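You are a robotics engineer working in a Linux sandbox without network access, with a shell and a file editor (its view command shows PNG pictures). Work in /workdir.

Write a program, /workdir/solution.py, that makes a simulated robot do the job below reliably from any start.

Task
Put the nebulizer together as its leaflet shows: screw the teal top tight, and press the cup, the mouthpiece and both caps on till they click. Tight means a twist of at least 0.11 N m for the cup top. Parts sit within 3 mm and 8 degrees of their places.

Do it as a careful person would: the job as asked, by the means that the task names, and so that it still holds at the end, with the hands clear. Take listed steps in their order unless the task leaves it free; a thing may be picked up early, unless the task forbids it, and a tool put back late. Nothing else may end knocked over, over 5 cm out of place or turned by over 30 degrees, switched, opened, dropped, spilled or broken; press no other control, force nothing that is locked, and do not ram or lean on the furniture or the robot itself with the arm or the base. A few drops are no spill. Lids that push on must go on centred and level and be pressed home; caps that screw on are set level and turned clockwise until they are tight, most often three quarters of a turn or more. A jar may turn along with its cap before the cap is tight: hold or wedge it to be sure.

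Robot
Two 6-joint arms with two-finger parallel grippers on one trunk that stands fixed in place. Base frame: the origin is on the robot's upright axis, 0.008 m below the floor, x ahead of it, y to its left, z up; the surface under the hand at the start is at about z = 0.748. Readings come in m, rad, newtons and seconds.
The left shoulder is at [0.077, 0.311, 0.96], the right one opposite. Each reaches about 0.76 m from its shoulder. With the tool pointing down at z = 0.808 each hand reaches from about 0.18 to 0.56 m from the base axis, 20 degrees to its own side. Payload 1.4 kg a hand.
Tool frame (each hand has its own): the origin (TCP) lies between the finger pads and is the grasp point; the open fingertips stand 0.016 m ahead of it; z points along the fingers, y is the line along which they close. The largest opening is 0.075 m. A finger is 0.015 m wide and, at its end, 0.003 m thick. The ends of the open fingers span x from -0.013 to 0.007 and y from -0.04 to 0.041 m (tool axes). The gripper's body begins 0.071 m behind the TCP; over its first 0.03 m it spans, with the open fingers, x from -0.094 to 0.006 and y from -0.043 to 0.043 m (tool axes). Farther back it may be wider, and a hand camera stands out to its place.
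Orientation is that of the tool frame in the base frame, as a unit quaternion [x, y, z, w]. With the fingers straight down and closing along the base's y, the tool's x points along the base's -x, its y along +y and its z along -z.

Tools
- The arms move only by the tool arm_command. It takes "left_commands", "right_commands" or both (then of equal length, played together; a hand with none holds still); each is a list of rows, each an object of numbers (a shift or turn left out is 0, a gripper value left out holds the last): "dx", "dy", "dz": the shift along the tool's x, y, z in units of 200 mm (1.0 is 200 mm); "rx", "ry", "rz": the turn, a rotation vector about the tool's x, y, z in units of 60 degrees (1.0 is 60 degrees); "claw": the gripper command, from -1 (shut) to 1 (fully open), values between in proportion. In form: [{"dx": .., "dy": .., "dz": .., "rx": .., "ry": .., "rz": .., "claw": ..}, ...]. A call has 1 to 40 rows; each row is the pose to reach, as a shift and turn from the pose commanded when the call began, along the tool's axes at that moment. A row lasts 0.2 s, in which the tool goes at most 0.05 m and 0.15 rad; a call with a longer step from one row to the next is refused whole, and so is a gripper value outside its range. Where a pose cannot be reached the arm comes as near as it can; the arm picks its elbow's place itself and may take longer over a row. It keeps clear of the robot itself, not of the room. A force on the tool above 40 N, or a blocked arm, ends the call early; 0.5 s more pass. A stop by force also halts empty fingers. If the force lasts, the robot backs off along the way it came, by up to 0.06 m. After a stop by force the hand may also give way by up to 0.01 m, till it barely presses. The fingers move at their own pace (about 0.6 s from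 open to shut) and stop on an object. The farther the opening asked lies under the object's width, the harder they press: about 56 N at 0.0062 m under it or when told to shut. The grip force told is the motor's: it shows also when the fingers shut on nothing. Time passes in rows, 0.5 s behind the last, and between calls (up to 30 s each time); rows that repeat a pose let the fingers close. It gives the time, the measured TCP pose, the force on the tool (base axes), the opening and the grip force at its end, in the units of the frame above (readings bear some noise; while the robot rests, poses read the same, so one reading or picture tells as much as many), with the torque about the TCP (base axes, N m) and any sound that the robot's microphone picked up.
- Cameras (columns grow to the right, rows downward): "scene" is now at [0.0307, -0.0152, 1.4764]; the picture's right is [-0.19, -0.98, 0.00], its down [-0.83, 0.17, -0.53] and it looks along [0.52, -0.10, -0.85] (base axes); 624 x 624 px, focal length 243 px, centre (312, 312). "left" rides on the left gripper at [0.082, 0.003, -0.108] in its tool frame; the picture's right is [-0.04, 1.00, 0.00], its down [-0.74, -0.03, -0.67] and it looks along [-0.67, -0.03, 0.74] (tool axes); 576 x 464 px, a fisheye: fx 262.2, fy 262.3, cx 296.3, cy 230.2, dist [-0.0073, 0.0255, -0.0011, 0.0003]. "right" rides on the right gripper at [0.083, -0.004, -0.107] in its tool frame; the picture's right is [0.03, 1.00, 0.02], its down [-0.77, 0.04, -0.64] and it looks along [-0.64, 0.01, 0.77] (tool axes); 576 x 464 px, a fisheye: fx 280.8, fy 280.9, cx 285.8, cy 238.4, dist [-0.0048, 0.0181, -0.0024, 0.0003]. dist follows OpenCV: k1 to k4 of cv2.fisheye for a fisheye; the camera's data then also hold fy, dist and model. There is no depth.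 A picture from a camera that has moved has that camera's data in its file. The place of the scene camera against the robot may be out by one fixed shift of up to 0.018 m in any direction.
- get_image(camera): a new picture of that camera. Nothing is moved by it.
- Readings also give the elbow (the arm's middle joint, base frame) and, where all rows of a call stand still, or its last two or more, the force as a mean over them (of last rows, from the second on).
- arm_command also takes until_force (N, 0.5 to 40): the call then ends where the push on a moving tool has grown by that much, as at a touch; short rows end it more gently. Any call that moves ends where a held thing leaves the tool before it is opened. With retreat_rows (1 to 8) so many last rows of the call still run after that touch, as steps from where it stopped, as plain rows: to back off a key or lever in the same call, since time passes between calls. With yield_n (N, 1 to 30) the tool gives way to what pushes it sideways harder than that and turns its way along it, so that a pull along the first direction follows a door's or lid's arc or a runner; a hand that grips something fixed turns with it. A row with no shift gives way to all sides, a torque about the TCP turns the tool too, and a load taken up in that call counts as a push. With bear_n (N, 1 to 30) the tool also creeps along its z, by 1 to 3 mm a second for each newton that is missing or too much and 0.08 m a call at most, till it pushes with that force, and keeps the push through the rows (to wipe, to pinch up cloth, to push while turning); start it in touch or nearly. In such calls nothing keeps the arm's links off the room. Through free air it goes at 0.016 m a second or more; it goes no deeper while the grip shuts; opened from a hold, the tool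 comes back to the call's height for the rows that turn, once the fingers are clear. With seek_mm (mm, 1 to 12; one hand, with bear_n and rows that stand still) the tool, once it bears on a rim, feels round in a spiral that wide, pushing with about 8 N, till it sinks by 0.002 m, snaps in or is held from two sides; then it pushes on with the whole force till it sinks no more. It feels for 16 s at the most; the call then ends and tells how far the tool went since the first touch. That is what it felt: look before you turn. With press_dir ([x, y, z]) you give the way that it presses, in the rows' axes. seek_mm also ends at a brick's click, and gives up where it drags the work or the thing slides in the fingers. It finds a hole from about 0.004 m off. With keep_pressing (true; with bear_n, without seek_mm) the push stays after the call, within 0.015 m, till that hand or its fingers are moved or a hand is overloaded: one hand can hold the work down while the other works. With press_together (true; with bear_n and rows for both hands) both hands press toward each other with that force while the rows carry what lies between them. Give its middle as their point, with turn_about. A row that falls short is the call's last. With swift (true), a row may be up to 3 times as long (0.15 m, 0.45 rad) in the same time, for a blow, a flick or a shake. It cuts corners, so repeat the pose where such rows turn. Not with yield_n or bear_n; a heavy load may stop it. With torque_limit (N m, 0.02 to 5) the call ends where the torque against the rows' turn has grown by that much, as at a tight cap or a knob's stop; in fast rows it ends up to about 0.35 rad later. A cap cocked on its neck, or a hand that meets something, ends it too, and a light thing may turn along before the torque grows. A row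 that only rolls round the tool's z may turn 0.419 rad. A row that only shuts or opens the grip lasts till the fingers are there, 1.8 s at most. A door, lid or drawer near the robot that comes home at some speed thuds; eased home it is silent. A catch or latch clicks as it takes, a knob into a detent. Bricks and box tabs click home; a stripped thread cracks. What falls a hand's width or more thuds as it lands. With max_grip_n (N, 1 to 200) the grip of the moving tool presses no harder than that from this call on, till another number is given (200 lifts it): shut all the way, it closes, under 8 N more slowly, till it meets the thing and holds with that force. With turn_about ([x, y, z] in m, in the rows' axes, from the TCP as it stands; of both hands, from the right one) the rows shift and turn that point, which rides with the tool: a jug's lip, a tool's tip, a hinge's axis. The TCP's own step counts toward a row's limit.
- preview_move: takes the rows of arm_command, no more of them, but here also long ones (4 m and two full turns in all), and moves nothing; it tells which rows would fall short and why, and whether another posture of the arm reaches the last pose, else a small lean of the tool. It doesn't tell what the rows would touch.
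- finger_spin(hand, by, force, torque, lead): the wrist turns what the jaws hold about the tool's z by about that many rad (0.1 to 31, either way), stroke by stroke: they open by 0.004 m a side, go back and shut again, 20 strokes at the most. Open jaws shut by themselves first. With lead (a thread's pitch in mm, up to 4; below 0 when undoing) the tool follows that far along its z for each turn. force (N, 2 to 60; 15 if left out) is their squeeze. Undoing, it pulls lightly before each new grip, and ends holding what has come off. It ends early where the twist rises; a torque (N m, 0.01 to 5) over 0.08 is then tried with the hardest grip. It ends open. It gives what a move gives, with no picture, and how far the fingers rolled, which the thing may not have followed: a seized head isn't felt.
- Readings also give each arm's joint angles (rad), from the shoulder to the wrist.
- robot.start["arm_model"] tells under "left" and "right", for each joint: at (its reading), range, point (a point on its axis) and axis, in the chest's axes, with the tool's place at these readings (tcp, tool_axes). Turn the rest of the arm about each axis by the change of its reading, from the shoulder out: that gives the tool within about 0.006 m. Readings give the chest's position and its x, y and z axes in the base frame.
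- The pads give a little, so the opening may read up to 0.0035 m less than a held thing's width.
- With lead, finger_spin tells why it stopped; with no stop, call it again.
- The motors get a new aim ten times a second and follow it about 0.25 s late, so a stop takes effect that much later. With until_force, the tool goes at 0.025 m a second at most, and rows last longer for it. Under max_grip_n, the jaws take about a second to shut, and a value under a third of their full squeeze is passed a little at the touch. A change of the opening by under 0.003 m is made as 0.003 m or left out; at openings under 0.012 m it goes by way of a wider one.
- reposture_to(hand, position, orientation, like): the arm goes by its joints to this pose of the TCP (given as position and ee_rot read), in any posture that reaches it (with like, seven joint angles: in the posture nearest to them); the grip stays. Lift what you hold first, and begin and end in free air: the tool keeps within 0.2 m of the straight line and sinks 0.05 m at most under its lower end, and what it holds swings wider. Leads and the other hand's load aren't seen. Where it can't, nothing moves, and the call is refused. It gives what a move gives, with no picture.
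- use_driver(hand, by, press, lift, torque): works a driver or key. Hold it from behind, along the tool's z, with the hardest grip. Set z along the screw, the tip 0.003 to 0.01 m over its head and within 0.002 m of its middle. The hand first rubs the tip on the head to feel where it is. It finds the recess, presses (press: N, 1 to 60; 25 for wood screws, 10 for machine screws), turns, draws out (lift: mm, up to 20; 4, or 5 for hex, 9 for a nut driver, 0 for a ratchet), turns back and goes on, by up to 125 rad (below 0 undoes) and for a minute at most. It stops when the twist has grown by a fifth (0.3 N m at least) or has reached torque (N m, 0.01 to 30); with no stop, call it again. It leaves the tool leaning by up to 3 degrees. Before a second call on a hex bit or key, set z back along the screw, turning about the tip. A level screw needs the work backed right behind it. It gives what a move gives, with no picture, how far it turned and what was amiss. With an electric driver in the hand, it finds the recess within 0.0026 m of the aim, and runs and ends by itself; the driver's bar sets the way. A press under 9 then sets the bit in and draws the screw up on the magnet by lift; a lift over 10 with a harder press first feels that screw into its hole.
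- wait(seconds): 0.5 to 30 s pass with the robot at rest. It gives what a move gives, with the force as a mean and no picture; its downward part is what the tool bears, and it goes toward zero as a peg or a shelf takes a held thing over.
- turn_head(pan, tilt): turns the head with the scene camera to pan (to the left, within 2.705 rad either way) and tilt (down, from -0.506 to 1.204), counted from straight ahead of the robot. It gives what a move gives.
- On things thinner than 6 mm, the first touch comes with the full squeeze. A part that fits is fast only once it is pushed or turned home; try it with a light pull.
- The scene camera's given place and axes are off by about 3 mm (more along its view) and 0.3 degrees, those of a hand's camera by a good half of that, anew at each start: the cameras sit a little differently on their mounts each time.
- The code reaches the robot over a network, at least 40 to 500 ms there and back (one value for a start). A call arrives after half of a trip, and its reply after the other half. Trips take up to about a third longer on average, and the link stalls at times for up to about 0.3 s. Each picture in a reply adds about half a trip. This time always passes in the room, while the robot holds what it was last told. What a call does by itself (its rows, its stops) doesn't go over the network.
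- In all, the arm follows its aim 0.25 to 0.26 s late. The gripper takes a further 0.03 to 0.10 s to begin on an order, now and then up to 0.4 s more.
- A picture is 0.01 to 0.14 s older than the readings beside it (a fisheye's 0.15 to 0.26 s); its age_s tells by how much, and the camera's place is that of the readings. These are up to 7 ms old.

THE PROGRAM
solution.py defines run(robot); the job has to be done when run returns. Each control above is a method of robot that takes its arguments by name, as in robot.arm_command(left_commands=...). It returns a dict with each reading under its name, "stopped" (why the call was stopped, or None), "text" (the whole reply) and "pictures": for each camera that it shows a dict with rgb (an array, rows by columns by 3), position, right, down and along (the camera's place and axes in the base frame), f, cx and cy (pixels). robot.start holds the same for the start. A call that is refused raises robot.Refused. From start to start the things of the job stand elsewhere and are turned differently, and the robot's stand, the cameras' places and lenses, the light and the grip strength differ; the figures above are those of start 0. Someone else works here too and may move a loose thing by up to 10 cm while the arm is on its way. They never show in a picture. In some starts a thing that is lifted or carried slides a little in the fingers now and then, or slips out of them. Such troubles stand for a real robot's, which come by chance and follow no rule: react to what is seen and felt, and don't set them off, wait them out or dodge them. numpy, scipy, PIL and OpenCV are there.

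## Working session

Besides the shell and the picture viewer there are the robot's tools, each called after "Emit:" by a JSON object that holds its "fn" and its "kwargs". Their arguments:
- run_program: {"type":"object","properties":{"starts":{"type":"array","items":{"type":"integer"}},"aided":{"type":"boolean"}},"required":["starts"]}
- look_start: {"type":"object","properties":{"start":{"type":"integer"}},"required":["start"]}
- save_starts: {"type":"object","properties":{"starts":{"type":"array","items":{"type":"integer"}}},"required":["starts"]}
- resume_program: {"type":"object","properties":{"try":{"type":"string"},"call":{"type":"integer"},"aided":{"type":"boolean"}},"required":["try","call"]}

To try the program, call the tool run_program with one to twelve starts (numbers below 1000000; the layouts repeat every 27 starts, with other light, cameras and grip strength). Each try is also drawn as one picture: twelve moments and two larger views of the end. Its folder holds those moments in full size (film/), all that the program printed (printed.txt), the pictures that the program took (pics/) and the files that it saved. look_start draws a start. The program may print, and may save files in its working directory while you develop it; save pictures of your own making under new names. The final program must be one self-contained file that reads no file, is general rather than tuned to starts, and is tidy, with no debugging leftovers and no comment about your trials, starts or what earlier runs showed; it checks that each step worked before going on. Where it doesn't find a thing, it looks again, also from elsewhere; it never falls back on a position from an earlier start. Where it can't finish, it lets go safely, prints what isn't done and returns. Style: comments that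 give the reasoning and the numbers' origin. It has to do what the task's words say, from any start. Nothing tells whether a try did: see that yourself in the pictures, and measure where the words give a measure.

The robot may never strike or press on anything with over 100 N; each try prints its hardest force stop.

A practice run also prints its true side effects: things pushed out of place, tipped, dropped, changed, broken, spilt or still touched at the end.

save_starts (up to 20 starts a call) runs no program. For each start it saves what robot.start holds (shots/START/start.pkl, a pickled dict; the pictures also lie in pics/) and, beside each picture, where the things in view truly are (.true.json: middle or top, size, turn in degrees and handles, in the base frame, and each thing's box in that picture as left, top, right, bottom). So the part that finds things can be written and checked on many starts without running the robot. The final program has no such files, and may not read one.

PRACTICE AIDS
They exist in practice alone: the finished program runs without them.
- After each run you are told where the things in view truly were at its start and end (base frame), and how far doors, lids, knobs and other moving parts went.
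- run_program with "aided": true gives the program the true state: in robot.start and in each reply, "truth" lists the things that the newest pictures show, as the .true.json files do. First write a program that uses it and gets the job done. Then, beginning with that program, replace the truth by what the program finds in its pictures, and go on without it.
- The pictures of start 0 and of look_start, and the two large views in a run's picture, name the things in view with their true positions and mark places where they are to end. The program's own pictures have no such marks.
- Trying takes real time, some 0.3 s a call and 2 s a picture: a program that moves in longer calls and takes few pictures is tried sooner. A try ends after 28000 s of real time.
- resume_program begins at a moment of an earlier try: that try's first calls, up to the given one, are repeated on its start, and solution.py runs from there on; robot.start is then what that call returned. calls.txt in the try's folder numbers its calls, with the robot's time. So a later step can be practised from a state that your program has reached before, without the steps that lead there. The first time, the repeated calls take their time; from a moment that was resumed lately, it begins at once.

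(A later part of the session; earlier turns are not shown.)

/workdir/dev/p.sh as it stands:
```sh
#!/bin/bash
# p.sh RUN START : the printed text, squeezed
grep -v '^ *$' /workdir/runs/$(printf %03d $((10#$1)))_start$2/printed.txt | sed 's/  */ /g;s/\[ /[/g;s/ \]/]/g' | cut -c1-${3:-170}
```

```bash
cd /workdir; wc -l src/*.py solution.py; cat dev/mk.sh; cat dev/tail.py; cat dev/ed.py; cat dev/s.sh
```

```text
   246 src/a_base.py
   146 src/b_shapes.py
   311 src/c_vision.py
   210 src/d_arm.py
   243 src/e_bench.py
   172 src/f_moves.py
   139 src/g_survey.py
   127 src/h_plans.py
   151 src/i_hands.py
   146 src/j_fit.py
   192 src/z_run.py
  2123 solution.py
  4206 total
#!/bin/bash
# build a development solution.py: sources + optional experiment + logging tail
cd /workdir; cat src/[a-z]_*.py ${1:+dev/$1} dev/tail.py > solution.py; python -c "import ast;ast.parse(open('solution.py').read())"; wc -l solution.py


# ---- development only
import pickle as _pk, time as _tm, traceback as _tb
class _Log:
    def __init__(s,r): s.r=r;s.start=r.start;s.Refused=r.Refused;s.log=[('start',{},r.start)];s.truth={t['name']:t for t in r.start.get('truth',[])}
    def __getattr__(s,n):
        def f(**k):
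            try: r=getattr(s.r,n)(**k)
            except s.r.Refused as e: s.log.append((n,k,{'refused':str(e)}));print('REFUSED',n,e);raise
            s.log.append((n,k,r));s.truth.update({t['name']:t for t in r.get('truth',[])})
            ex=[l for l in r['text'].split('\n') if l and not l.startswith(('left_','right_','chest','head','t:','stops so far')) and 'joints allow' not in l]
            if n!='get_image' and (ex or r['stopped']): print(f'   !{len(s.log)-1}',r['stopped'],ex)
            return r
        return f
_run=run
def run(robot):
    global LOG
    np.set_printoptions(precision=2,suppress=True,linewidth=200);LOG=_Log(robot);t=_tm.process_time()
    try: _run(LOG)
    except Exception: print(_tb.format_exc())
    finally:
        _pk.dump(LOG.log,open('log.pkl','wb'));print('END calls',len(LOG.log),'pics',sum(l[0]=='get_image' for l in LOG.log),'cpu',round(_tm.process_time()-t));print(' '*2500)
def dbg(*a): print(f'[{len(LOG.log)-1}]',*[round(x,2) if isinstance(x,float) else x for x in a])
def tru(name,B):
    t=LOG.truth.get(name);c=LOG.truth.get('nebulizer compressor')
    if not t: return ''
    p=carry(inv(shift(*c['centre'][:2],c['foot_top_z'][0])@rz(c['yaw']*DEG)),np.array(t['centre']))*1e3/B.scale
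    return 'T %.1f %.1f %.1f t%.0f y%.0f'%(*(p[:2]-KINDS[name].socket),p[2]-KINDS[name].height/2,t['tilt'],wrap((t['yaw']-c['yaw'])*DEG)/DEG)
def own(t,B):
    k=KINDS[t.name];P=inv(B.compressor.pose)@t.pose;p=carry(P,np.array([0,-21*bool(k.spout),k.height/2])*B.scale*MM)*1e3/B.scale
    return 'E %.1f %.1f %.1f t%.0f y%.0f'%(*(p[:2]-k.socket),p[2]-k.height/2,angle_between(P[:3,2],UP)/DEG,bearing(P[:2,0])/DEG)
def draw(views,things,others,on,n=380):
    for v in views:
        c=v.project(on.middle[None])[0];half=(on.solid.radius+.022)/norm(on.middle-v.link.pose[:3,3])*v.focal[0];k=-n/2/half
        M=np.array([[k,0,n/2-k*c[0]],[0,k,n/2-k*c[1]]]);im=cv2.warpAffine(v.rgb,M,(n,n),flags=cv2.INTER_CUBIC)
        for l in outlines([v],things,others):
            for x,y in l.pixels@M[:,:2].T+M[:,2]:
                if 0<x<n-1 and 0<y<n-1: im[int(y):int(y)+2,int(x):int(x)+2]=(255,0,0) if l.thing is on else (255,255,0)
        draw.k=getattr(draw,'k',0)+1;cv2.putText(im,f'{draw.k} [{len(LOG.log)-1}]',(3,14),0,.5,(0,255,0),1);cv2.imwrite('d%03d.jpg'%draw.k,im[...,::-1])
def ed(f,*pairs):
    f='/workdir/src/'+f if not f.startswith('/') else f
    s=open(f).read()
    for a,b in zip(pairs[::2],pairs[1::2]):
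        assert s.count(a)==1,(s.count(a),a)
        s=s.replace(a,b)
    open(f,'w').write(s)
def cut(f,a,b,new):
    """replace from marker a up to (not including) marker b (None: end of file)"""
    f='/workdir/src/'+f if not f.startswith('/') else f
    s=open(f).read();assert s.count(a)==1,(s.count(a),a);i=s.index(a);j=len(s) if b is None else s.index(b,i+1)
    open(f,'w').write(s[:i]+new+s[j:])
#!/bin/bash
# s.sh RUN : one short report a start
for d in /workdir/runs/$(printf %03d $((10#$1)))_start*; do s=${d##*start}; echo "=== $s $(/workdir/dev/p.sh $1 $s | grep -c 'heard: snap') snaps; $(/workdir/dev/p.sh $1 $s | grep END)"
/workdir/dev/p.sh $1 $s ${2:-130} | grep -E 'Traceback|Stopped|Not done|detour|Error|File|REFUSED|^[a-z ]*:|!|TROUBLE' | grep -vE "heard: snap'\]$|torque grew" | sed 's/; the commanded.*//' | awk '/TROUBLE/{print "   ^",$1,$3;next}{print}' | sed -z 's/\n   ^/ </g'
/workdir/dev/p.sh $1 $s | grep -E 'stroke' | awk '{t+=$4; if($5=="True")s=s" "$4"/"$9} END{print "  turned",t,"stops",s,"w",$NF}' | tr -d ']' | tr '\n' ' '
/workdir/dev/p.sh $1 $s | grep -E 'inspect' | tail -8 | awk '{if($(NF-7)>0.4&&(m==""||$(NF-6)<m))m=$(NF-6); z=z" "$(NF-2); if(substr($(NF-1),2)+0>2)z=z $(NF-1); if($3=="mouthpiece")z=z $NF} END{print "| z"z,"ev",m}'; done
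```

```bash
cd /workdir; cat src/a_base.py src/b_shapes.py
```

```text
"""Assemble the nebulizer.

The arms are soft and read their own pose some millimetres and degrees wrong,
so everything is measured by fitting the outlines of known solids to edges in
the pictures. The compressor serves as the target that calibrates both arms.
One hand carries a part, the other watches from the side while it is lined up.

Lengths are in metres unless a table says mm; poses are 4 x 4 matrices.
"""
import itertools
from collections import Counter
from contextlib import suppress
from dataclasses import dataclass, replace

import cv2
import numpy as np
from numpy.linalg import inv, norm
from scipy.spatial import ConvexHull
from scipy.spatial.distance import cdist
from scipy.spatial.transform import Rotation

MM = 0.001
DEG = np.pi / 180
UP = np.array([0.0, 0.0, 1.0])


class Trouble(Exception):
    """A step did not work out; the text says why."""


class Missing(Trouble):
    """A part is not where it was thought to be."""


class Stopped(Trouble):
    """The robot cut a move short."""


# ------------------------------------------------------------------ geometry

def unit(v):
    return v / (norm(v, axis=-1, keepdims=True) + 1e-15)


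def frame(axes, origin=(0, 0, 0)):
    pose = np.eye(4)
    pose[:3, :3], pose[:3, 3] = axes, origin
    return pose


def shift(x=0.0, y=0.0, z=0.0):
    return np.array([[1, 0, 0, x], [0, 1, 0, y], [0, 0, 1, z], [0, 0, 0, 1.0]])


def rx(angle):
    c, s = np.cos(angle), np.sin(angle)
    return np.array([[1, 0, 0, 0], [0, c, -s, 0], [0, s, c, 0], [0, 0, 0, 1]])


def ry(angle):
    c, s = np.cos(angle), np.sin(angle)
    return np.array([[c, 0, s, 0], [0, 1, 0, 0], [-s, 0, c, 0], [0, 0, 0, 1]])


def rz(angle):
    c, s = np.cos(angle), np.sin(angle)
    return np.array([[c, -s, 0, 0], [s, c, 0, 0], [0, 0, 1, 0], [0, 0, 0, 1]])


def motion(six):
    """The pose for a shift and a rotation vector."""
    return frame(cv2.Rodrigues(np.array(six[3:], float))[0], six[:3])


def twist(pose):
    """The shift and rotation vector of a pose."""
    return np.r_[pose[:3, 3], Rotation.from_matrix(pose[:3, :3]).as_rotvec()]


def carry(pose, points):
    return points @ pose[:3, :3].T + pose[:3, 3]


def blend(start, end, share):
    """The pose that share of the straight way from start to end."""
    return start @ motion(share * twist(inv(start) @ end))


def about(point, turn):
    """A turn, made about a point instead of the origin."""
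    return shift(*point) @ turn @ shift(*-point)


def attitude(heading, pitch):
    """Tool pointing down, then raised by pitch toward the heading."""
    return rz(heading) @ ry(np.pi - pitch)


def bearing(v):
    return np.arctan2(v[1], v[0])


def wrap(angle):
    return (angle + np.pi) % (2 * np.pi) - np.pi


def angle_between(a, b):
    return np.arccos(np.clip(unit(a) @ unit(b), -1, 1))


def thinned(points, spacing):
    return points[np.unique((points / spacing).round(), axis=0, return_index=True)[1]]


class Link:
    """A pose on a parent link. A fit may move it; give holds the standard
    deviations (mm, then degrees) of that move along and about its own axes."""

    def __init__(self, local, parent=None, give=(0,) * 6):
        self.prior, self.parent = local, parent
        self.give = np.array(give) * np.repeat([MM, DEG], 3)
        self.moved = np.zeros(6)

    @property
    def local(self):
        return self.prior @ motion(self.moved * self.give) if self.moved.any() else self.prior

    @property
    def pose(self):
        return self.local if self.parent is None else self.parent.pose @ self.local

    def settle(self):
        self.prior, self.moved = self.local, np.zeros(6)

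    def hangs_on(self, link):
        return self is link or (self.parent is not None and self.parent.hangs_on(link))


# -------------------------------------------------------------------- solids

class Hulls:
    """A body made of convex pieces, for sight lines and clearances."""

    def __init__(self, clouds):
        planes = [np.unique(ConvexHull(c).equations.round(6), axis=0) for c in clouds]
        most = max(map(len, planes))
        self.planes = np.array([np.resize(p, (most, 4)) for p in planes], np.float32).transpose(1, 0, 2)
        self.corners = np.vstack(clouds)
        self.low, self.high = self.corners.min(0), self.corners.max(0)
        self.middle = (self.low + self.high) / 2
        self.radius = norm(self.corners - self.middle, axis=1).max()

    def sides(self, points):
        """How far the points lie outside of each plane: plane x piece x point."""
        return self.planes[..., :3] @ points.T.astype(np.float32) + self.planes[..., 3:]

    def gap(self, points, most):
        """The clearance to the nearest of the points, counted up to most."""
        near = points[((points > self.low - most) & (points < self.high + most)).all(1)]
        return min(most, float(self.sides(near).max(0).min())) if len(near) else most

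    def hides(self, points, eye, swell):
        """Which sight lines from the eye to the points cross the swollen body."""
        at_point, at_eye = self.sides(points) - swell, self.sides(eye[None]) - swell
        fall = at_point - at_eye
        crossing = at_point / np.where(fall == 0, -1e-9, fall)
        enter = np.where(fall > 0, crossing, 0).max(0)
        leave = np.where(fall > 0, 1, crossing).min(0)
        return (np.maximum(enter, 0) < np.minimum(leave, 1)).any(0)


class Solid(Hulls):
    """A body of lofts: rings of points that run from its foot over its top."""

    SPACING = 3 * MM

    def __init__(self, *lofts, creases_above=-1.0):
        edges, clouds, skin = [], [], []
        for rings in lofts:
            ahead = np.roll(rings, -1, 1)
            normal = unit(np.cross(ahead[1:] - rings[:-1], rings[1:] - ahead[:-1]))
            rise = np.diff(rings, axis=0)
            for i in range(1, len(rise)):
                edges.append(np.stack([(rings[i] + ahead[i]) / 2, ahead[i] - rings[i],
                                       normal[i - 1], normal[i]], 1))
            for i, step in enumerate(rise):
                count = int(norm(step, axis=1).max() / self.SPACING + 0.99)
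                rows = [rings[i] + step * (k + 0.5) / count for k in range(count)]
                skin += rows + [rings[i + 1]]
                height = -step.mean(0) @ normal[0].mean(0)
                if height > 0.1 * MM:
                    clouds.append(np.vstack(rings[i:i + 2]))
                    edges += [np.stack([row, step / count, np.roll(normal[i], 1, 0), normal[i]], 1)
                              for row in rows]
        super().__init__(clouds)
        edges = np.vstack(edges)
        bend = (edges[:, 2] * edges[:, 3]).sum(1)
        self.points, self.along, self.face_a, self.face_b = edges[bend < 0.9999].transpose(1, 0, 2)
        self.sharp = (bend[bend < 0.9999] < np.cos(50 * DEG)) & (self.points[:, 2] > creases_above)
        self.skin = thinned(np.vstack(skin), self.SPACING)

    def outline(self, eye):
        """The edge samples seen from the eye, and which of them are rims
        against a background and not just creases."""
        to_eye = eye - self.points
        front_a, front_b = (to_eye * self.face_a).sum(1) > 0, (to_eye * self.face_b).sum(1) > 0
        rim = front_a != front_b
        seen = np.flatnonzero(rim | (self.sharp & front_a))
        seen = seen[~self.hides(self.points[seen], eye, -0.05 * MM)]
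        return seen, rim[seen]


def turned(profile, x=0.0, y=0.0):
    """The loft of a (radius, height) profile about an upright axis."""
    angles = np.arange(32) * np.pi / 16
    return np.array([np.c_[x + r * np.cos(angles), y + r * np.sin(angles), np.full(32, z)]
                     for r, z in [(0, profile[0][1])] + list(profile)])


def slab(half_x, half_y, corner, profile):
    """The loft of a rounded rectangle with an (inset, height) profile."""
    centres, outward = [], []
    signs = np.array([(1, 1), (-1, 1), (-1, -1), (1, -1), (1, 1)])
    for k in range(4):
        angles = (k + np.r_[np.linspace(0, 1, 6), np.ones(14)]) * np.pi / 2
        outward.append(np.c_[np.cos(angles), np.sin(angles)])
        centres.append(np.r_[[signs[k]] * 5, np.linspace(signs[k], signs[k + 1], 16)[:-1]])
    centres, outward = np.vstack(centres) * [half_x - corner, half_y - corner], np.vstack(outward)
    rings = [np.c_[centres + outward * (corner - inset), np.full(len(centres), z)] for inset, z in profile]
    return np.array([rings[0] * UP] + rings + [rings[-1] * UP])


def spout(sections):
    """The loft along -y of ellipses (distance, height, half width, half thickness).
    Each is the polygon of the same 32 tangents, so that all faces are flat."""
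    angles, half = np.arange(32) * np.pi / 16, np.pi / 32
    rings = []
    for y, z, a, b in [sections[0][:2] + (0, 0)] + list(sections) + [sections[-1][:2] + (0, 0)]:
        before, after = (np.hypot(a * np.sin(angles + k), b * np.cos(angles + k)) for k in (-half, half))
        corners = ((after + before) / np.cos(half) + 1j * (after - before) / np.sin(half)) / 2 * np.exp(1j * angles)
        rings.append(np.c_[-corners.imag, np.full(32, -y), z + corners.real])
    return np.array(rings)


def box(xs, ys, zs):
    return np.array(list(itertools.product(xs, ys, zs)), float)


# ---------------------------------------------------------------- the things
# Shapes are in mm, measured by fitting outlines to pictures. A set of parts is
# some percent larger or smaller as a whole; that scale is measured on the spot.

@dataclass(frozen=True)
class Kind:
    """What is known beforehand about a part. Heights count from its foot."""
    profile: tuple      # (radius, height) from the foot over the top
    height: float
    grips: tuple        # (radius, lowest, highest) of the walls it may be held by
    rests: tuple        # tilts in degrees, other than upright, at which it can lie
    colour: tuple       # log red/green, blue/green and brightness against a tray's floor
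    socket: tuple       # where its axis belongs on the compressor
    seat: float         # the height of its foot over the table when it is pushed home
    entry: float        # how far above that it first meets what takes it
    onto: str = None    # the part that it goes onto, if not the compressor
    bind: float = 0.0   # how far above it a push fit has to be pressed from; 0 for other parts
    squeeze: int = 200  # the grip's limit in N; 200 is the full grip of about 54 N
    spout: tuple = ()


FILTER_SOCKET, VIAL_SOCKET, CUP_SOCKET = (-56.1, 26.4), (-56.1, -27.7), (48.1, 8.3)
PLATE = 61.2        # height of the compressor's blue plate
FLOOR = 4.0         # height of a tray's floor

# In the leaflet's order. Its view from above has the spout toward the
# compressor's front, which is -y of both.
KINDS = {
    "air filter": Kind(
        profile=((9.7, 0.6), (9.7, 25.3), (0, 25.3)), height=26,
        grips=((10, 1, 25),), rests=(90,), colour=(0.03, -0.05, 0),
        socket=FILTER_SOCKET, seat=61, entry=13.5, squeeze=15),
    "filter cap": Kind(
        profile=((17.05, 0.4), (17.05, 31.3), (0, 31.3)), height=32,
        grips=((17, 1, 31),), rests=(90,), colour=(0.02, -0.01, -0.45),
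        socket=FILTER_SOCKET, seat=61, entry=26, onto="air filter", bind=3),
    "saline vial": Kind(
        profile=((6.7, 0.4), (6.7, 34.2), (2.9, 39.3), (0, 39.3)), height=50,
        grips=((7, 1, 34),), rests=(90,), colour=(0.3, 0.04, -0.3),
        socket=VIAL_SOCKET, seat=61, entry=13.5, squeeze=15),
    "medicine cup": Kind(
        profile=((7.8, 0.3), (7.8, 15.9), (16.1, 15.9), (20, 21.8), (19.85, 55.8), (16.85, 55.8), (16.85, 22)),
        height=56, grips=((20, 22, 55),), rests=(90,), colour=(0.03, -0.01, 0.05),
        socket=CUP_SOCKET, seat=65, entry=16, bind=4),
    "mist baffle": Kind(
        profile=((7.7, 0.4), (7.7, 23.3), (14.1, 23.3), (14.1, 23.8), (5.8, 26.2), (5.8, 45.5), (0, 45.5)),
        height=46, grips=((6, 27, 45.5),), rests=(75, 111), colour=(-0.55, 0.45, -0.6),
        socket=CUP_SOCKET, seat=87, entry=16, onto="medicine cup", squeeze=25),
    "cup top": Kind(
        profile=((24.1, 0.2), (24.1, 12), (13.9, 27), (10.3, 27), (10.3, 41.6), (7.2, 41.6), (7.2, 30)),
        height=42, grips=((10.5, 28, 41.5), (24, 1, 12)), rests=(115, 180), colour=(-0.85, 0.03, -0.7),
        socket=CUP_SOCKET, seat=118, entry=3, onto="medicine cup"),
    "mouthpiece": Kind(
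        profile=((14.05, 0.3), (14.05, 42.2), (10.4, 42.2), (10.4, 49.8), (7.5, 49.8), (7.5, 42)), height=50,
        grips=((14, 1, 42), (10.5, 42.5, 49.5)), rests=(90, -90), colour=(0.04, -0.04, -0.05),
        socket=CUP_SOCKET, seat=138.5, entry=14, onto="cup top", bind=9,
        spout=((8, 26.1, 8.8, 8.5), (56.2, 37.7, 13.55, 4.2))),
    "valve cap": Kind(
        profile=((14.4, 0.6), (14.4, 15.3), (0, 15.3)), height=16,
        grips=((14.5, 1, 15),), rests=(90,), colour=(-0.58, -0.48, -0.55),
        socket=CUP_SOCKET, seat=180, entry=8.5, onto="mouthpiece", bind=2),
}

TRAYS = ("left tray", "right tray")
# A tray's ring (x, y, outer radius, inner radius, top) and peg (x, y, radius, top).
STANDS = {"small stands": ((-42, 36, 10.1, 7.3, 13), (42, 36, 3.6, 18)),
          "large stands": ((-42, -34.4, 14.8, 9.3, 21), (42, 36.4, 10.1, 19))}


def part_solid(kind, scale):
    lofts = [turned(kind.profile)] + ([spout(kind.spout)] if kind.spout else [])
    solid = Solid(*(loft * scale * MM for loft in lofts))
    if kind.height > max(z for _, z in kind.profile) + 2:
        # The vial's flat tab may face any way: it counts as an obstacle only.
        tab = turned([(6, kind.height - 5), (6, kind.height)]).reshape(-1, 3)[::3]
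        solid.skin = np.vstack([solid.skin, tab * scale * MM])
    return solid


def squashed_filter(scale, pinch, share):
    """Gripped, the foam is an oval all along: as narrow as the fingers, and a little bulged."""
    oval = pinch[:3, :3] @ np.diag([1.3 - 0.3 * share, share, 1])
    return Solid(turned(KINDS["air filter"].profile) @ oval.T * scale * MM)


def tube(x, y, outer, inner, foot, top):
    return turned([(outer, foot), (outer, top), (inner, top), (inner, top - 2)], x, y)


def tray_solid(scale):
    """The rim. The floor has no edges to show: it counts as an obstacle only."""
    solid = Solid(slab(85, 74.6, 12, [(0, 0), (0, 7.5), (2, 7.5)])[:-1] * scale * MM)
    solid.skin = np.vstack([solid.skin, box(range(-80, 81, 5), range(-70, 71, 5), [FLOOR]) * scale * MM])
    return solid


def stands_solid(name, scale):
    (*ring, ring_top), (x, y, radius, top) = STANDS[name]
    lofts = tube(*ring, FLOOR, ring_top), turned([(radius, FLOOR), (radius, top), (0, top)], x, y)
    return Solid(*(loft * scale * MM for loft in lofts))


def compressor_solid(scale):
    body = [(6.2, 7), (1.8, 8.8), (0, 13.2), (0, 46.3), (1.4, 51.6), (5.2, 55.4), (10.5, 56.8)]
    lofts = (slab(95, 65, 12, body), slab(83.6, 53.4, 13.1, [(0, 56.8), (0, PLATE)]),
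             tube(*FILTER_SOCKET, 13.1, 10, PLATE, 74.6), tube(*VIAL_SOCKET, 11, 7.7, PLATE, 75),
             tube(*CUP_SOCKET, 16, 8.6, PLATE, 81))
    return Solid(*(loft * scale * MM for loft in lofts), creases_above=(PLATE + 1) * scale * MM)


# --------------------------------------------------------------- the gripper
# Tool axes, mm. A finger's sections: z, front x, back x, thickness.

FINGER = ((-50, 7, -74, 22.5), (-13, 7, -27, 7), (15.3, 6, -5.7, 2.6))
WIDEST = 0.075


def finger_loft(sign):
    rings = [np.array([(front, 0, z), (front, sign * thick, z), (back, sign * thick, z), (back, 0, z)])[::sign]
             for z, front, back, thick in FINGER]
    return np.array([[rings[0].mean(0)] * 4] + rings + [[rings[-1].mean(0)] * 4]) * MM


def finger_pieces(openings):
    """The room that the fingers take at these openings and between them."""
    pieces = []
    for sign in (1, -1):
        rings = finger_loft(sign)
        heel = np.array([(x, sign * y, z) for x, thick, z in ((-27, 7, -13), (-94, 16, -36), (-94, 25, -62), (7, 25, -62), (7, 22, -50))
                         for y in (0, thick)]) * MM
        pieces += [np.vstack([piece + [0, sign * opening / 2, 0] for opening in openings])
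                   for piece in (np.vstack(rings[2:4]), np.vstack([rings[2], heel]))]
    return pieces


def body_pieces():
    """The rail block and the motor behind it."""
    return [box((-96, 7), (-46, 46), (-80, -58)) * MM, np.vstack(turned([(36, -210), (36, -75)], x=-44)[1:, ::4]) * MM]


def camera_pieces(mount):
    """The camera, a 22 mm cube behind its lens, and its stalk."""
    camera = carry(mount, box((-14, 14), (-14, 14), (-28, 3)) * MM)
    return [camera, np.vstack([camera.mean(0) + box(*[(-6 * MM, 6 * MM)] * 3), box((-10,), (-6, 6), (-128, -110)) * MM])]
```

```bash
cd /workdir; cat src/c_vision.py
```

```text
# ------------------------------------------------------------------ pictures

def sample(image, pixels):
    """Bilinear samples of an image; zero outside of it."""
    count = pixels.size // 2
    rows = np.zeros((count // 256 + 1, 256, 2), np.float32)
    rows.reshape(-1, 2)[:count] = pixels.reshape(-1, 2)
    values = cv2.remap(image, rows, None, cv2.INTER_LINEAR).reshape(rows.size // 2, -1)
    return values[:count].reshape(pixels.shape[:-1] + image.shape[2:])


class Thing:
    """A solid at a place."""

    def __init__(self, name, solid, link):
        self.name, self.solid, self.link = name, solid, link
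        self.evidence = 0.0     # how well the pictures that found it showed it

    @property
    def pose(self):
        return self.link.pose

    @property
    def middle(self):
        return carry(self.pose, self.solid.middle)

    def hinge(self, give):
        """Let fits move it about its middle, with this give in the room's axes."""
        pivot = Link(shift(*self.middle), give=give)
        self.link = Link(inv(pivot.pose) @ self.pose, pivot)
        return pivot

    def fix(self):
        self.link = Link(self.pose)


class View:
    """A picture with its lens and the link of its camera."""

    def __init__(self, picture):
        self.rgb = picture["rgb"]
        self.lab = cv2.GaussianBlur(cv2.cvtColor(self.rgb.astype(np.float32) / 255, cv2.COLOR_RGB2Lab), (0, 0), 0.6)
        axes = Rotation.from_matrix(np.array([picture[k] for k in ("right", "down", "along")]).T)
        self.told = frame(axes.as_matrix(), picture["position"])
        self.link = Link(self.told)
        self.focal = np.array([picture["f"], picture.get("fy", picture["f"])])
        self.centre = np.array([picture["cx"], picture["cy"]])
        self.dist = picture["dist"] if picture.get("model") == "fisheye" else None
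        self.smooth = cv2.GaussianBlur(self.rgb.astype(np.float32), (0, 0), 1.0)
        self.grey = np.log([200.0] * 3)
        self.blockers = []
        self.free = np.zeros(self.rgb.shape[:2], np.float32)
        self.free[4:-4, 4:-4] = 1
        if self.dist is not None:
            rows, columns = np.indices(self.free.shape)
            # The fisheye's image circle ends at least 1.1 focal lengths out.
            self.free *= np.hypot(columns - self.centre[0], rows - self.centre[1]) < 1.07 * self.focal[0]

    def project(self, points):
        local = carry(inv(self.link.pose), points)
        if self.dist is None:
            return local[..., :2] / np.maximum(local[..., 2:], MM) * self.focal + self.centre
        aside = np.hypot(local[..., 0], local[..., 1]) + 1e-12
        # Past 90 degrees the lens's polynomial could fold points back into the picture.
        angle = np.minimum(np.arctan2(aside, local[..., 2]), np.pi / 2)
        bent = angle * np.polyval(np.r_[self.dist[::-1], 1], angle * angle)
        return local[..., :2] * (bent / aside)[..., None] * self.focal + self.centre

    def shows(self, points, others=()):
        """Which points are in the picture and behind neither a hand nor one of the others."""
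        seen = sample(self.free, self.project(points)) > 0.99
        eye = self.link.pose[:3, 3]
        sight = unit(points - eye)
        for other, swell in [(other, 0.3 * MM) for other in others if other.name not in TRAYS] + self.blockers:
            back = inv(other.pose)
            to_middle = other.middle - eye
            near = seen & (to_middle @ to_middle - (sight @ to_middle) ** 2 < (other.solid.radius + swell) ** 2)
            if near.any():
                seen[near] = ~other.solid.hides(carry(back, points[near]), carry(back, eye), swell)
        return seen

    def tints(self, pixels):
        """Log red/green, blue/green and brightness, against this camera's grey."""
        red, green, blue = np.moveaxis(np.log(sample(self.smooth, pixels) + 10) - self.grey, -1, 0)
        return np.stack([red - green, blue - green, (red + green + blue) / 3], -1)


class Outline:
    """What a view should show of a thing's edges, and what it does show there."""

    STEP = 0.25     # px between samples across an edge
    HALF = 3.0      # the Lab contrast that counts as half an edge: a few times the grain

    def __init__(self, view, thing, others=()):
        self.view, self.thing = view, thing
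        pose, eye = thing.pose, view.link.pose[:3, 3]
        index, rim = thing.solid.outline(carry(inv(pose), eye))
        points = carry(pose, thing.solid.points[index])
        seen = view.shows(points, [other for other in others if other.name != thing.name])
        sight = unit(points - eye)
        along = thing.solid.along[index] @ pose[:3, :3].T
        pixel = norm(points - eye, axis=1, keepdims=True) / view.focal[0]
        across = np.cross(sight, along) / pixel
        # Samples under 3 px apart tell less than one measurement each.
        weight = np.minimum(norm(across, axis=1) / 3, 1) * np.where(rim, 1, 0.4)
        outward = (thing.solid.face_a + thing.solid.face_b)[index] @ pose[:3, :3].T
        across = unit(across) * np.where((across * outward).sum(1, keepdims=True) < 0, -1, 1)
        self.share = weight[seen].sum() / (weight.sum() + 1e-9)
        self.index, self.rim, self.weight, self.points = index[seen], rim[seen], weight[seen], points[seen]
        self.slope = (across / pixel)[seen]
        self.pixels = view.project(self.points)
        self.across = view.project((points + across * pixel)[seen]) - self.pixels
        self.along = unit(view.project((points + along / 10)[seen]) - self.pixels)

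    def colours(self, offsets):
        """Lab colours at these distances (px) outside of each sample."""
        line = self.pixels[:, None] + self.across[:, None] * np.asarray(offsets)[:, None]
        return sum(sample(self.view.lab, line + k * self.along[:, None]) for k in (-1.2, 0, 1.2)) / 3

    def edges(self, reach, half=HALF):
        """Offsets up to reach px, and for each sample the strength (0 to 1)
        of the edge that peaks at each offset."""
        count = int(reach / self.STEP)
        offsets = np.arange(-count - 4, count + 5) * self.STEP
        colours = self.colours(offsets)
        contrast = norm(colours[:, 6:] - colours[:, :-6], axis=2)
        contrast = cv2.GaussianBlur(contrast, (7, 1), 1.5, borderType=cv2.BORDER_REPLICATE)
        inner = contrast[:, 1:-1]
        peak = (inner >= contrast[:, :-2]) & (inner > contrast[:, 2:])
        # Sharpening leaves a weak echo beside a strong edge.
        peak &= inner > 0.4 * cv2.dilate(contrast, np.ones((1, 21)))[:, 1:-1]
        return offsets[4:-4], peak * inner ** 2 / (inner ** 2 + half ** 2) * (0.7 + 0.3 * inner / (inner + 15))

    def nearest(self, reach):
        """The offset and the strength of the likeliest edge at each sample."""
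        offsets, strength = self.edges(reach)
        strength = strength * np.exp(-(offsets / reach) ** 2 * 2)
        return offsets[strength.argmax(1)], strength.max(1)

    def support(self):
        """How well edges back the outline: about 0.1 on a bare top, 0.6 on the thing."""
        return float(self.nearest(2.0)[1] @ self.weight / self.weight.sum()) if self.weight.sum() > 2 else 0.0

    def salience(self):
        """By how much the outline has more edges than lines 4 and 7 px beside it.
        Print and clutter have edges everywhere, and score about nothing."""
        offsets, strength = self.edges(9, self.HALF / 2)
        on, *beside = (self.weight @ (strength * np.exp(-(offsets - at) ** 2 / 2)).max(1) for at in (0, -7, -4, 4, 7))
        return (on - np.mean(beside)) / (self.weight.sum() + 2)

    def jacobian(self, links):
        """The px that each sample moves across its edge per unit of each link's give."""
        blocks = []
        for link in links:
            sign = self.thing.link.hangs_on(link) - self.view.link.hangs_on(link)
            pose = link.pose
            lever = np.cross(self.points - pose[:3, 3], self.slope)
            blocks.append(sign * np.c_[self.slope @ pose[:3, :3], lever @ pose[:3, :3]] * link.give)
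        return np.hstack(blocks)


def outlines(views, things, others):
    found = (Outline(view, thing, others) for view in views for thing in things)
    return [outline for outline in found if len(outline.points) > 2]


def snap(link, views, things, others, reach=12):
    """Move a link to where the things' outlines meet the most edges. Trying
    many moves at once avoids being caught by the nearest wrong edge."""
    lines = outlines(views, things, others)
    if not lines:
        return
    jacobian = np.vstack([line.jacobian([link]) for line in lines]) / Outline.STEP
    strength = np.vstack([line.edges(reach)[1] * line.weight[:, None] for line in lines]).astype(np.float32)
    strength = np.pad(strength, ((0, 0), (12, 12)))
    rows, last = np.arange(len(strength)), strength.shape[1] - 1
    draws = np.random.default_rng(0)
    moves = np.zeros((1, 6))
    for spread, blur in ((1.3, 1.5), (0.4, 1.0), (0.15, 0.7), (0.06, 0.7)):
        bell = np.exp(-0.5 * (np.arange(-11, 12) * Outline.STEP / blur) ** 2)
        field = np.max([np.roll(strength, k - 11, 1) * b for k, b in enumerate(bell)], 0)
        moves = np.r_[moves, np.resize(moves, (1000, 6)) + spread * draws.normal(size=(1000, 6)) * (link.give > 0)]
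        columns = np.clip(moves @ jacobian.T + last / 2 + 0.5, 0, last).astype(int)
        score = field[rows, columns].sum(1) - 0.5 * ((moves + link.moved) ** 2).sum(1)
        moves = moves[np.argsort(-score)[:12]]
    link.moved = link.moved + moves[0]


def refine(links, views, things, others, reaches=(3.0, 2.0, 1.5)):
    """Least squares of the links on the nearest edges. Returns what the edges
    alone tell about the links, as an information matrix in units of give."""
    size = 6 * len(links)
    for reach in reaches:
        information, pull = np.zeros((size, size)), -np.concatenate([link.moved for link in links])
        for line in outlines(views, things, others):
            offset, strength = line.nearest(reach)
            jacobian = line.jacobian(links)
            weighted = jacobian.T * (line.weight * strength)
            information += weighted @ jacobian
            pull += weighted @ offset
        step = np.linalg.solve(information + np.eye(size), pull)
        for link, part in zip(links, step.reshape(-1, 6)):
            link.moved = link.moved + part
    return information


def follow(link, views, thing, others, reach=12):
    """Snap and refine a thing's link. An outline changes its form as the thing
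    turns, so where it is free to turn the fit starts from several turns."""
    fits = []
    for start in [np.zeros(6)] + [2 * sign * np.eye(6)[k] for k in range(3, 6) for sign in (1, -1) if link.give[k] > 3.5 * DEG]:
        link.moved = start
        snap(link, views, [thing], others, reach)
        refine([link], views, [thing], others)
        support = sum(line.support() for line in outlines(views, [thing], others)) / len(views)
        fits.append((support - 0.003 * link.moved @ link.moved, link.moved))
    link.moved = max(fits, key=lambda fit: fit[0])[1]


def grid(centre, span, step):
    """A square of places: rows run along x, columns along y."""
    line = np.arange(-int(span / step), int(span / step) + 1) * step
    return np.stack(np.meshgrid(centre[0] + line, centre[1] + line, indexing="ij"), -1)


def at_height(places, height):
    return np.concatenate([places, np.full(places.shape[:-1] + (1,), height)], -1)


class EdgeMap:
    """A view laid onto a level plane, as the strength of edges in 12 directions.
    There, every edge of a solid moves in proportion to the solid."""

    HIDDEN = 0.2    # what an unseen edge counts: more than clutter, less than a match

    def __init__(self, view, centre, span, level, step, others):
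        self.eye, self.level, self.step = view.link.pose[:3, 3], level, step
        points = at_height(grid(centre, span, step), level)
        self.corner, self.size = points[0, 0, :2], len(points)
        coarse = points[::4, ::4]
        seen = view.shows(coarse.reshape(-1, 3), others).reshape(coarse.shape[:2]).astype(np.float32)
        seen = cv2.resize(seen, points.shape[:2]) > 0.99
        image = cv2.GaussianBlur(sample(view.lab, view.project(points)), (0, 0), 1.0)
        dx, dy = (cv2.Sobel(image, -1, *way, scale=1 / 8) for way in ((0, 1), (1, 0)))
        xx, xy, yy = (cv2.GaussianBlur((a * b).sum(2), (0, 0), 0.8) for a, b in ((dx, dx), (dx, dy), (dy, dy)))
        double = np.arange(12, dtype=np.float32)[:, None, None] * np.float32(np.pi / 6)
        agreement = ((yy - xx) * np.cos(double) - 2 * xy * np.sin(double)) / (xx + yy + 1.0)
        self.field = np.where(seen, np.maximum(agreement, -0.3), np.float32(self.HIDDEN)).ravel()

    def score(self, solid, rest, places):
        """How well the solid's outline meets edges at each of some close places."""
        middle = np.r_[places.mean(0), 0]
        index, rim = solid.outline(carry(inv(rest), self.eye - middle))
        rays = carry(rest, solid.points[index]) + middle - self.eye
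        along = solid.along[index] @ rest[:3, :3].T
        length = np.cumsum(norm(np.cross(unit(rays), along), axis=1) * np.where(rim, 1, 0.4))
        chosen = np.searchsorted(length, (np.arange(48) + 0.5) / 48 * length[-1])
        rays, along = rays[chosen], along[chosen]
        along = along - rays * along[:, 2:] / rays[:, 2:]
        cell = np.round(bearing(along.T) * 12 / np.pi).astype(int) % 12
        spread = (self.level - self.eye[2]) / rays[:, 2] / self.step
        for axis in (0, 1):
            at = ((places[:, axis, None] - middle[axis] + rays[:, axis]) * spread
                  + (self.eye[axis] - self.corner[axis]) / self.step + 0.5)
            cell = cell * self.size + np.clip(at, 0, self.size - 1).astype(int)
        return self.field[cell].mean(1)


def likeness(tints, colour):
    """0 to 1. Shade and glare change brightness and saturation much, hue little."""
    hue = np.array(colour[:2])
    miss = tints[..., :2] - hue
    paler = miss @ unit(hue)
    strong = norm(hue)
    return np.exp(-0.5 * ((paler / (0.07 + 0.35 * strong)) ** 2
                          + np.maximum((miss ** 2).sum(-1) - paler ** 2, 0) / (0.07 + 0.12 * strong) ** 2
                          + ((tints[..., 2] - colour[2]) / 0.35) ** 2))


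def search(solid, colour, rests, views, centre, span, step, others, keep=6):
    """The likeliest poses of a solid: one of the rests, shifted to near the centre."""
    level = np.mean([carry(rest, solid.middle)[2] for rest in rests])
    places = grid(centre, span, step).reshape(-1, 2)
    points = at_height(places, level)
    if colour:
        seen = np.array([view.shows(points, others) for view in views])
        alike = np.array([likeness(view.tints(view.project(points)), colour) > 0.03 for view in views])
        places = places[2 * (seen & alike).sum(0) >= np.maximum(seen.sum(0), 1)]
    if not len(places):
        return []
    low, high = places.min(0), places.max(0)
    maps = [EdgeMap(view, (low + high) / 2, (high - low).max() / 2 + solid.radius + 0.06, level, step / 2, others)
            for view in views]
    tile = np.unique((places - low) // (30 * step), axis=0, return_inverse=True)[1].ravel()
    found = []
    for close in (places[tile == k] for k in range(tile.max() + 1)):
        for rest in rests:
            score = sum(edges.score(solid, rest, close) for edges in maps)
            for _ in range(2):
                best = close[score.argmax()]
                found.append((score.max(), shift(*best) @ rest))
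                score[norm(close - best, axis=1) < 6 * step] = -9
    poses = []
    for _, pose in sorted(found, key=lambda pair: -pair[0]):
        if all(norm(carry(pose - other, solid.skin[::20]), axis=1).max() > 5 * step for other in poses):
            poses.append(pose)
            if len(poses) == keep:
                break
    return poses
```

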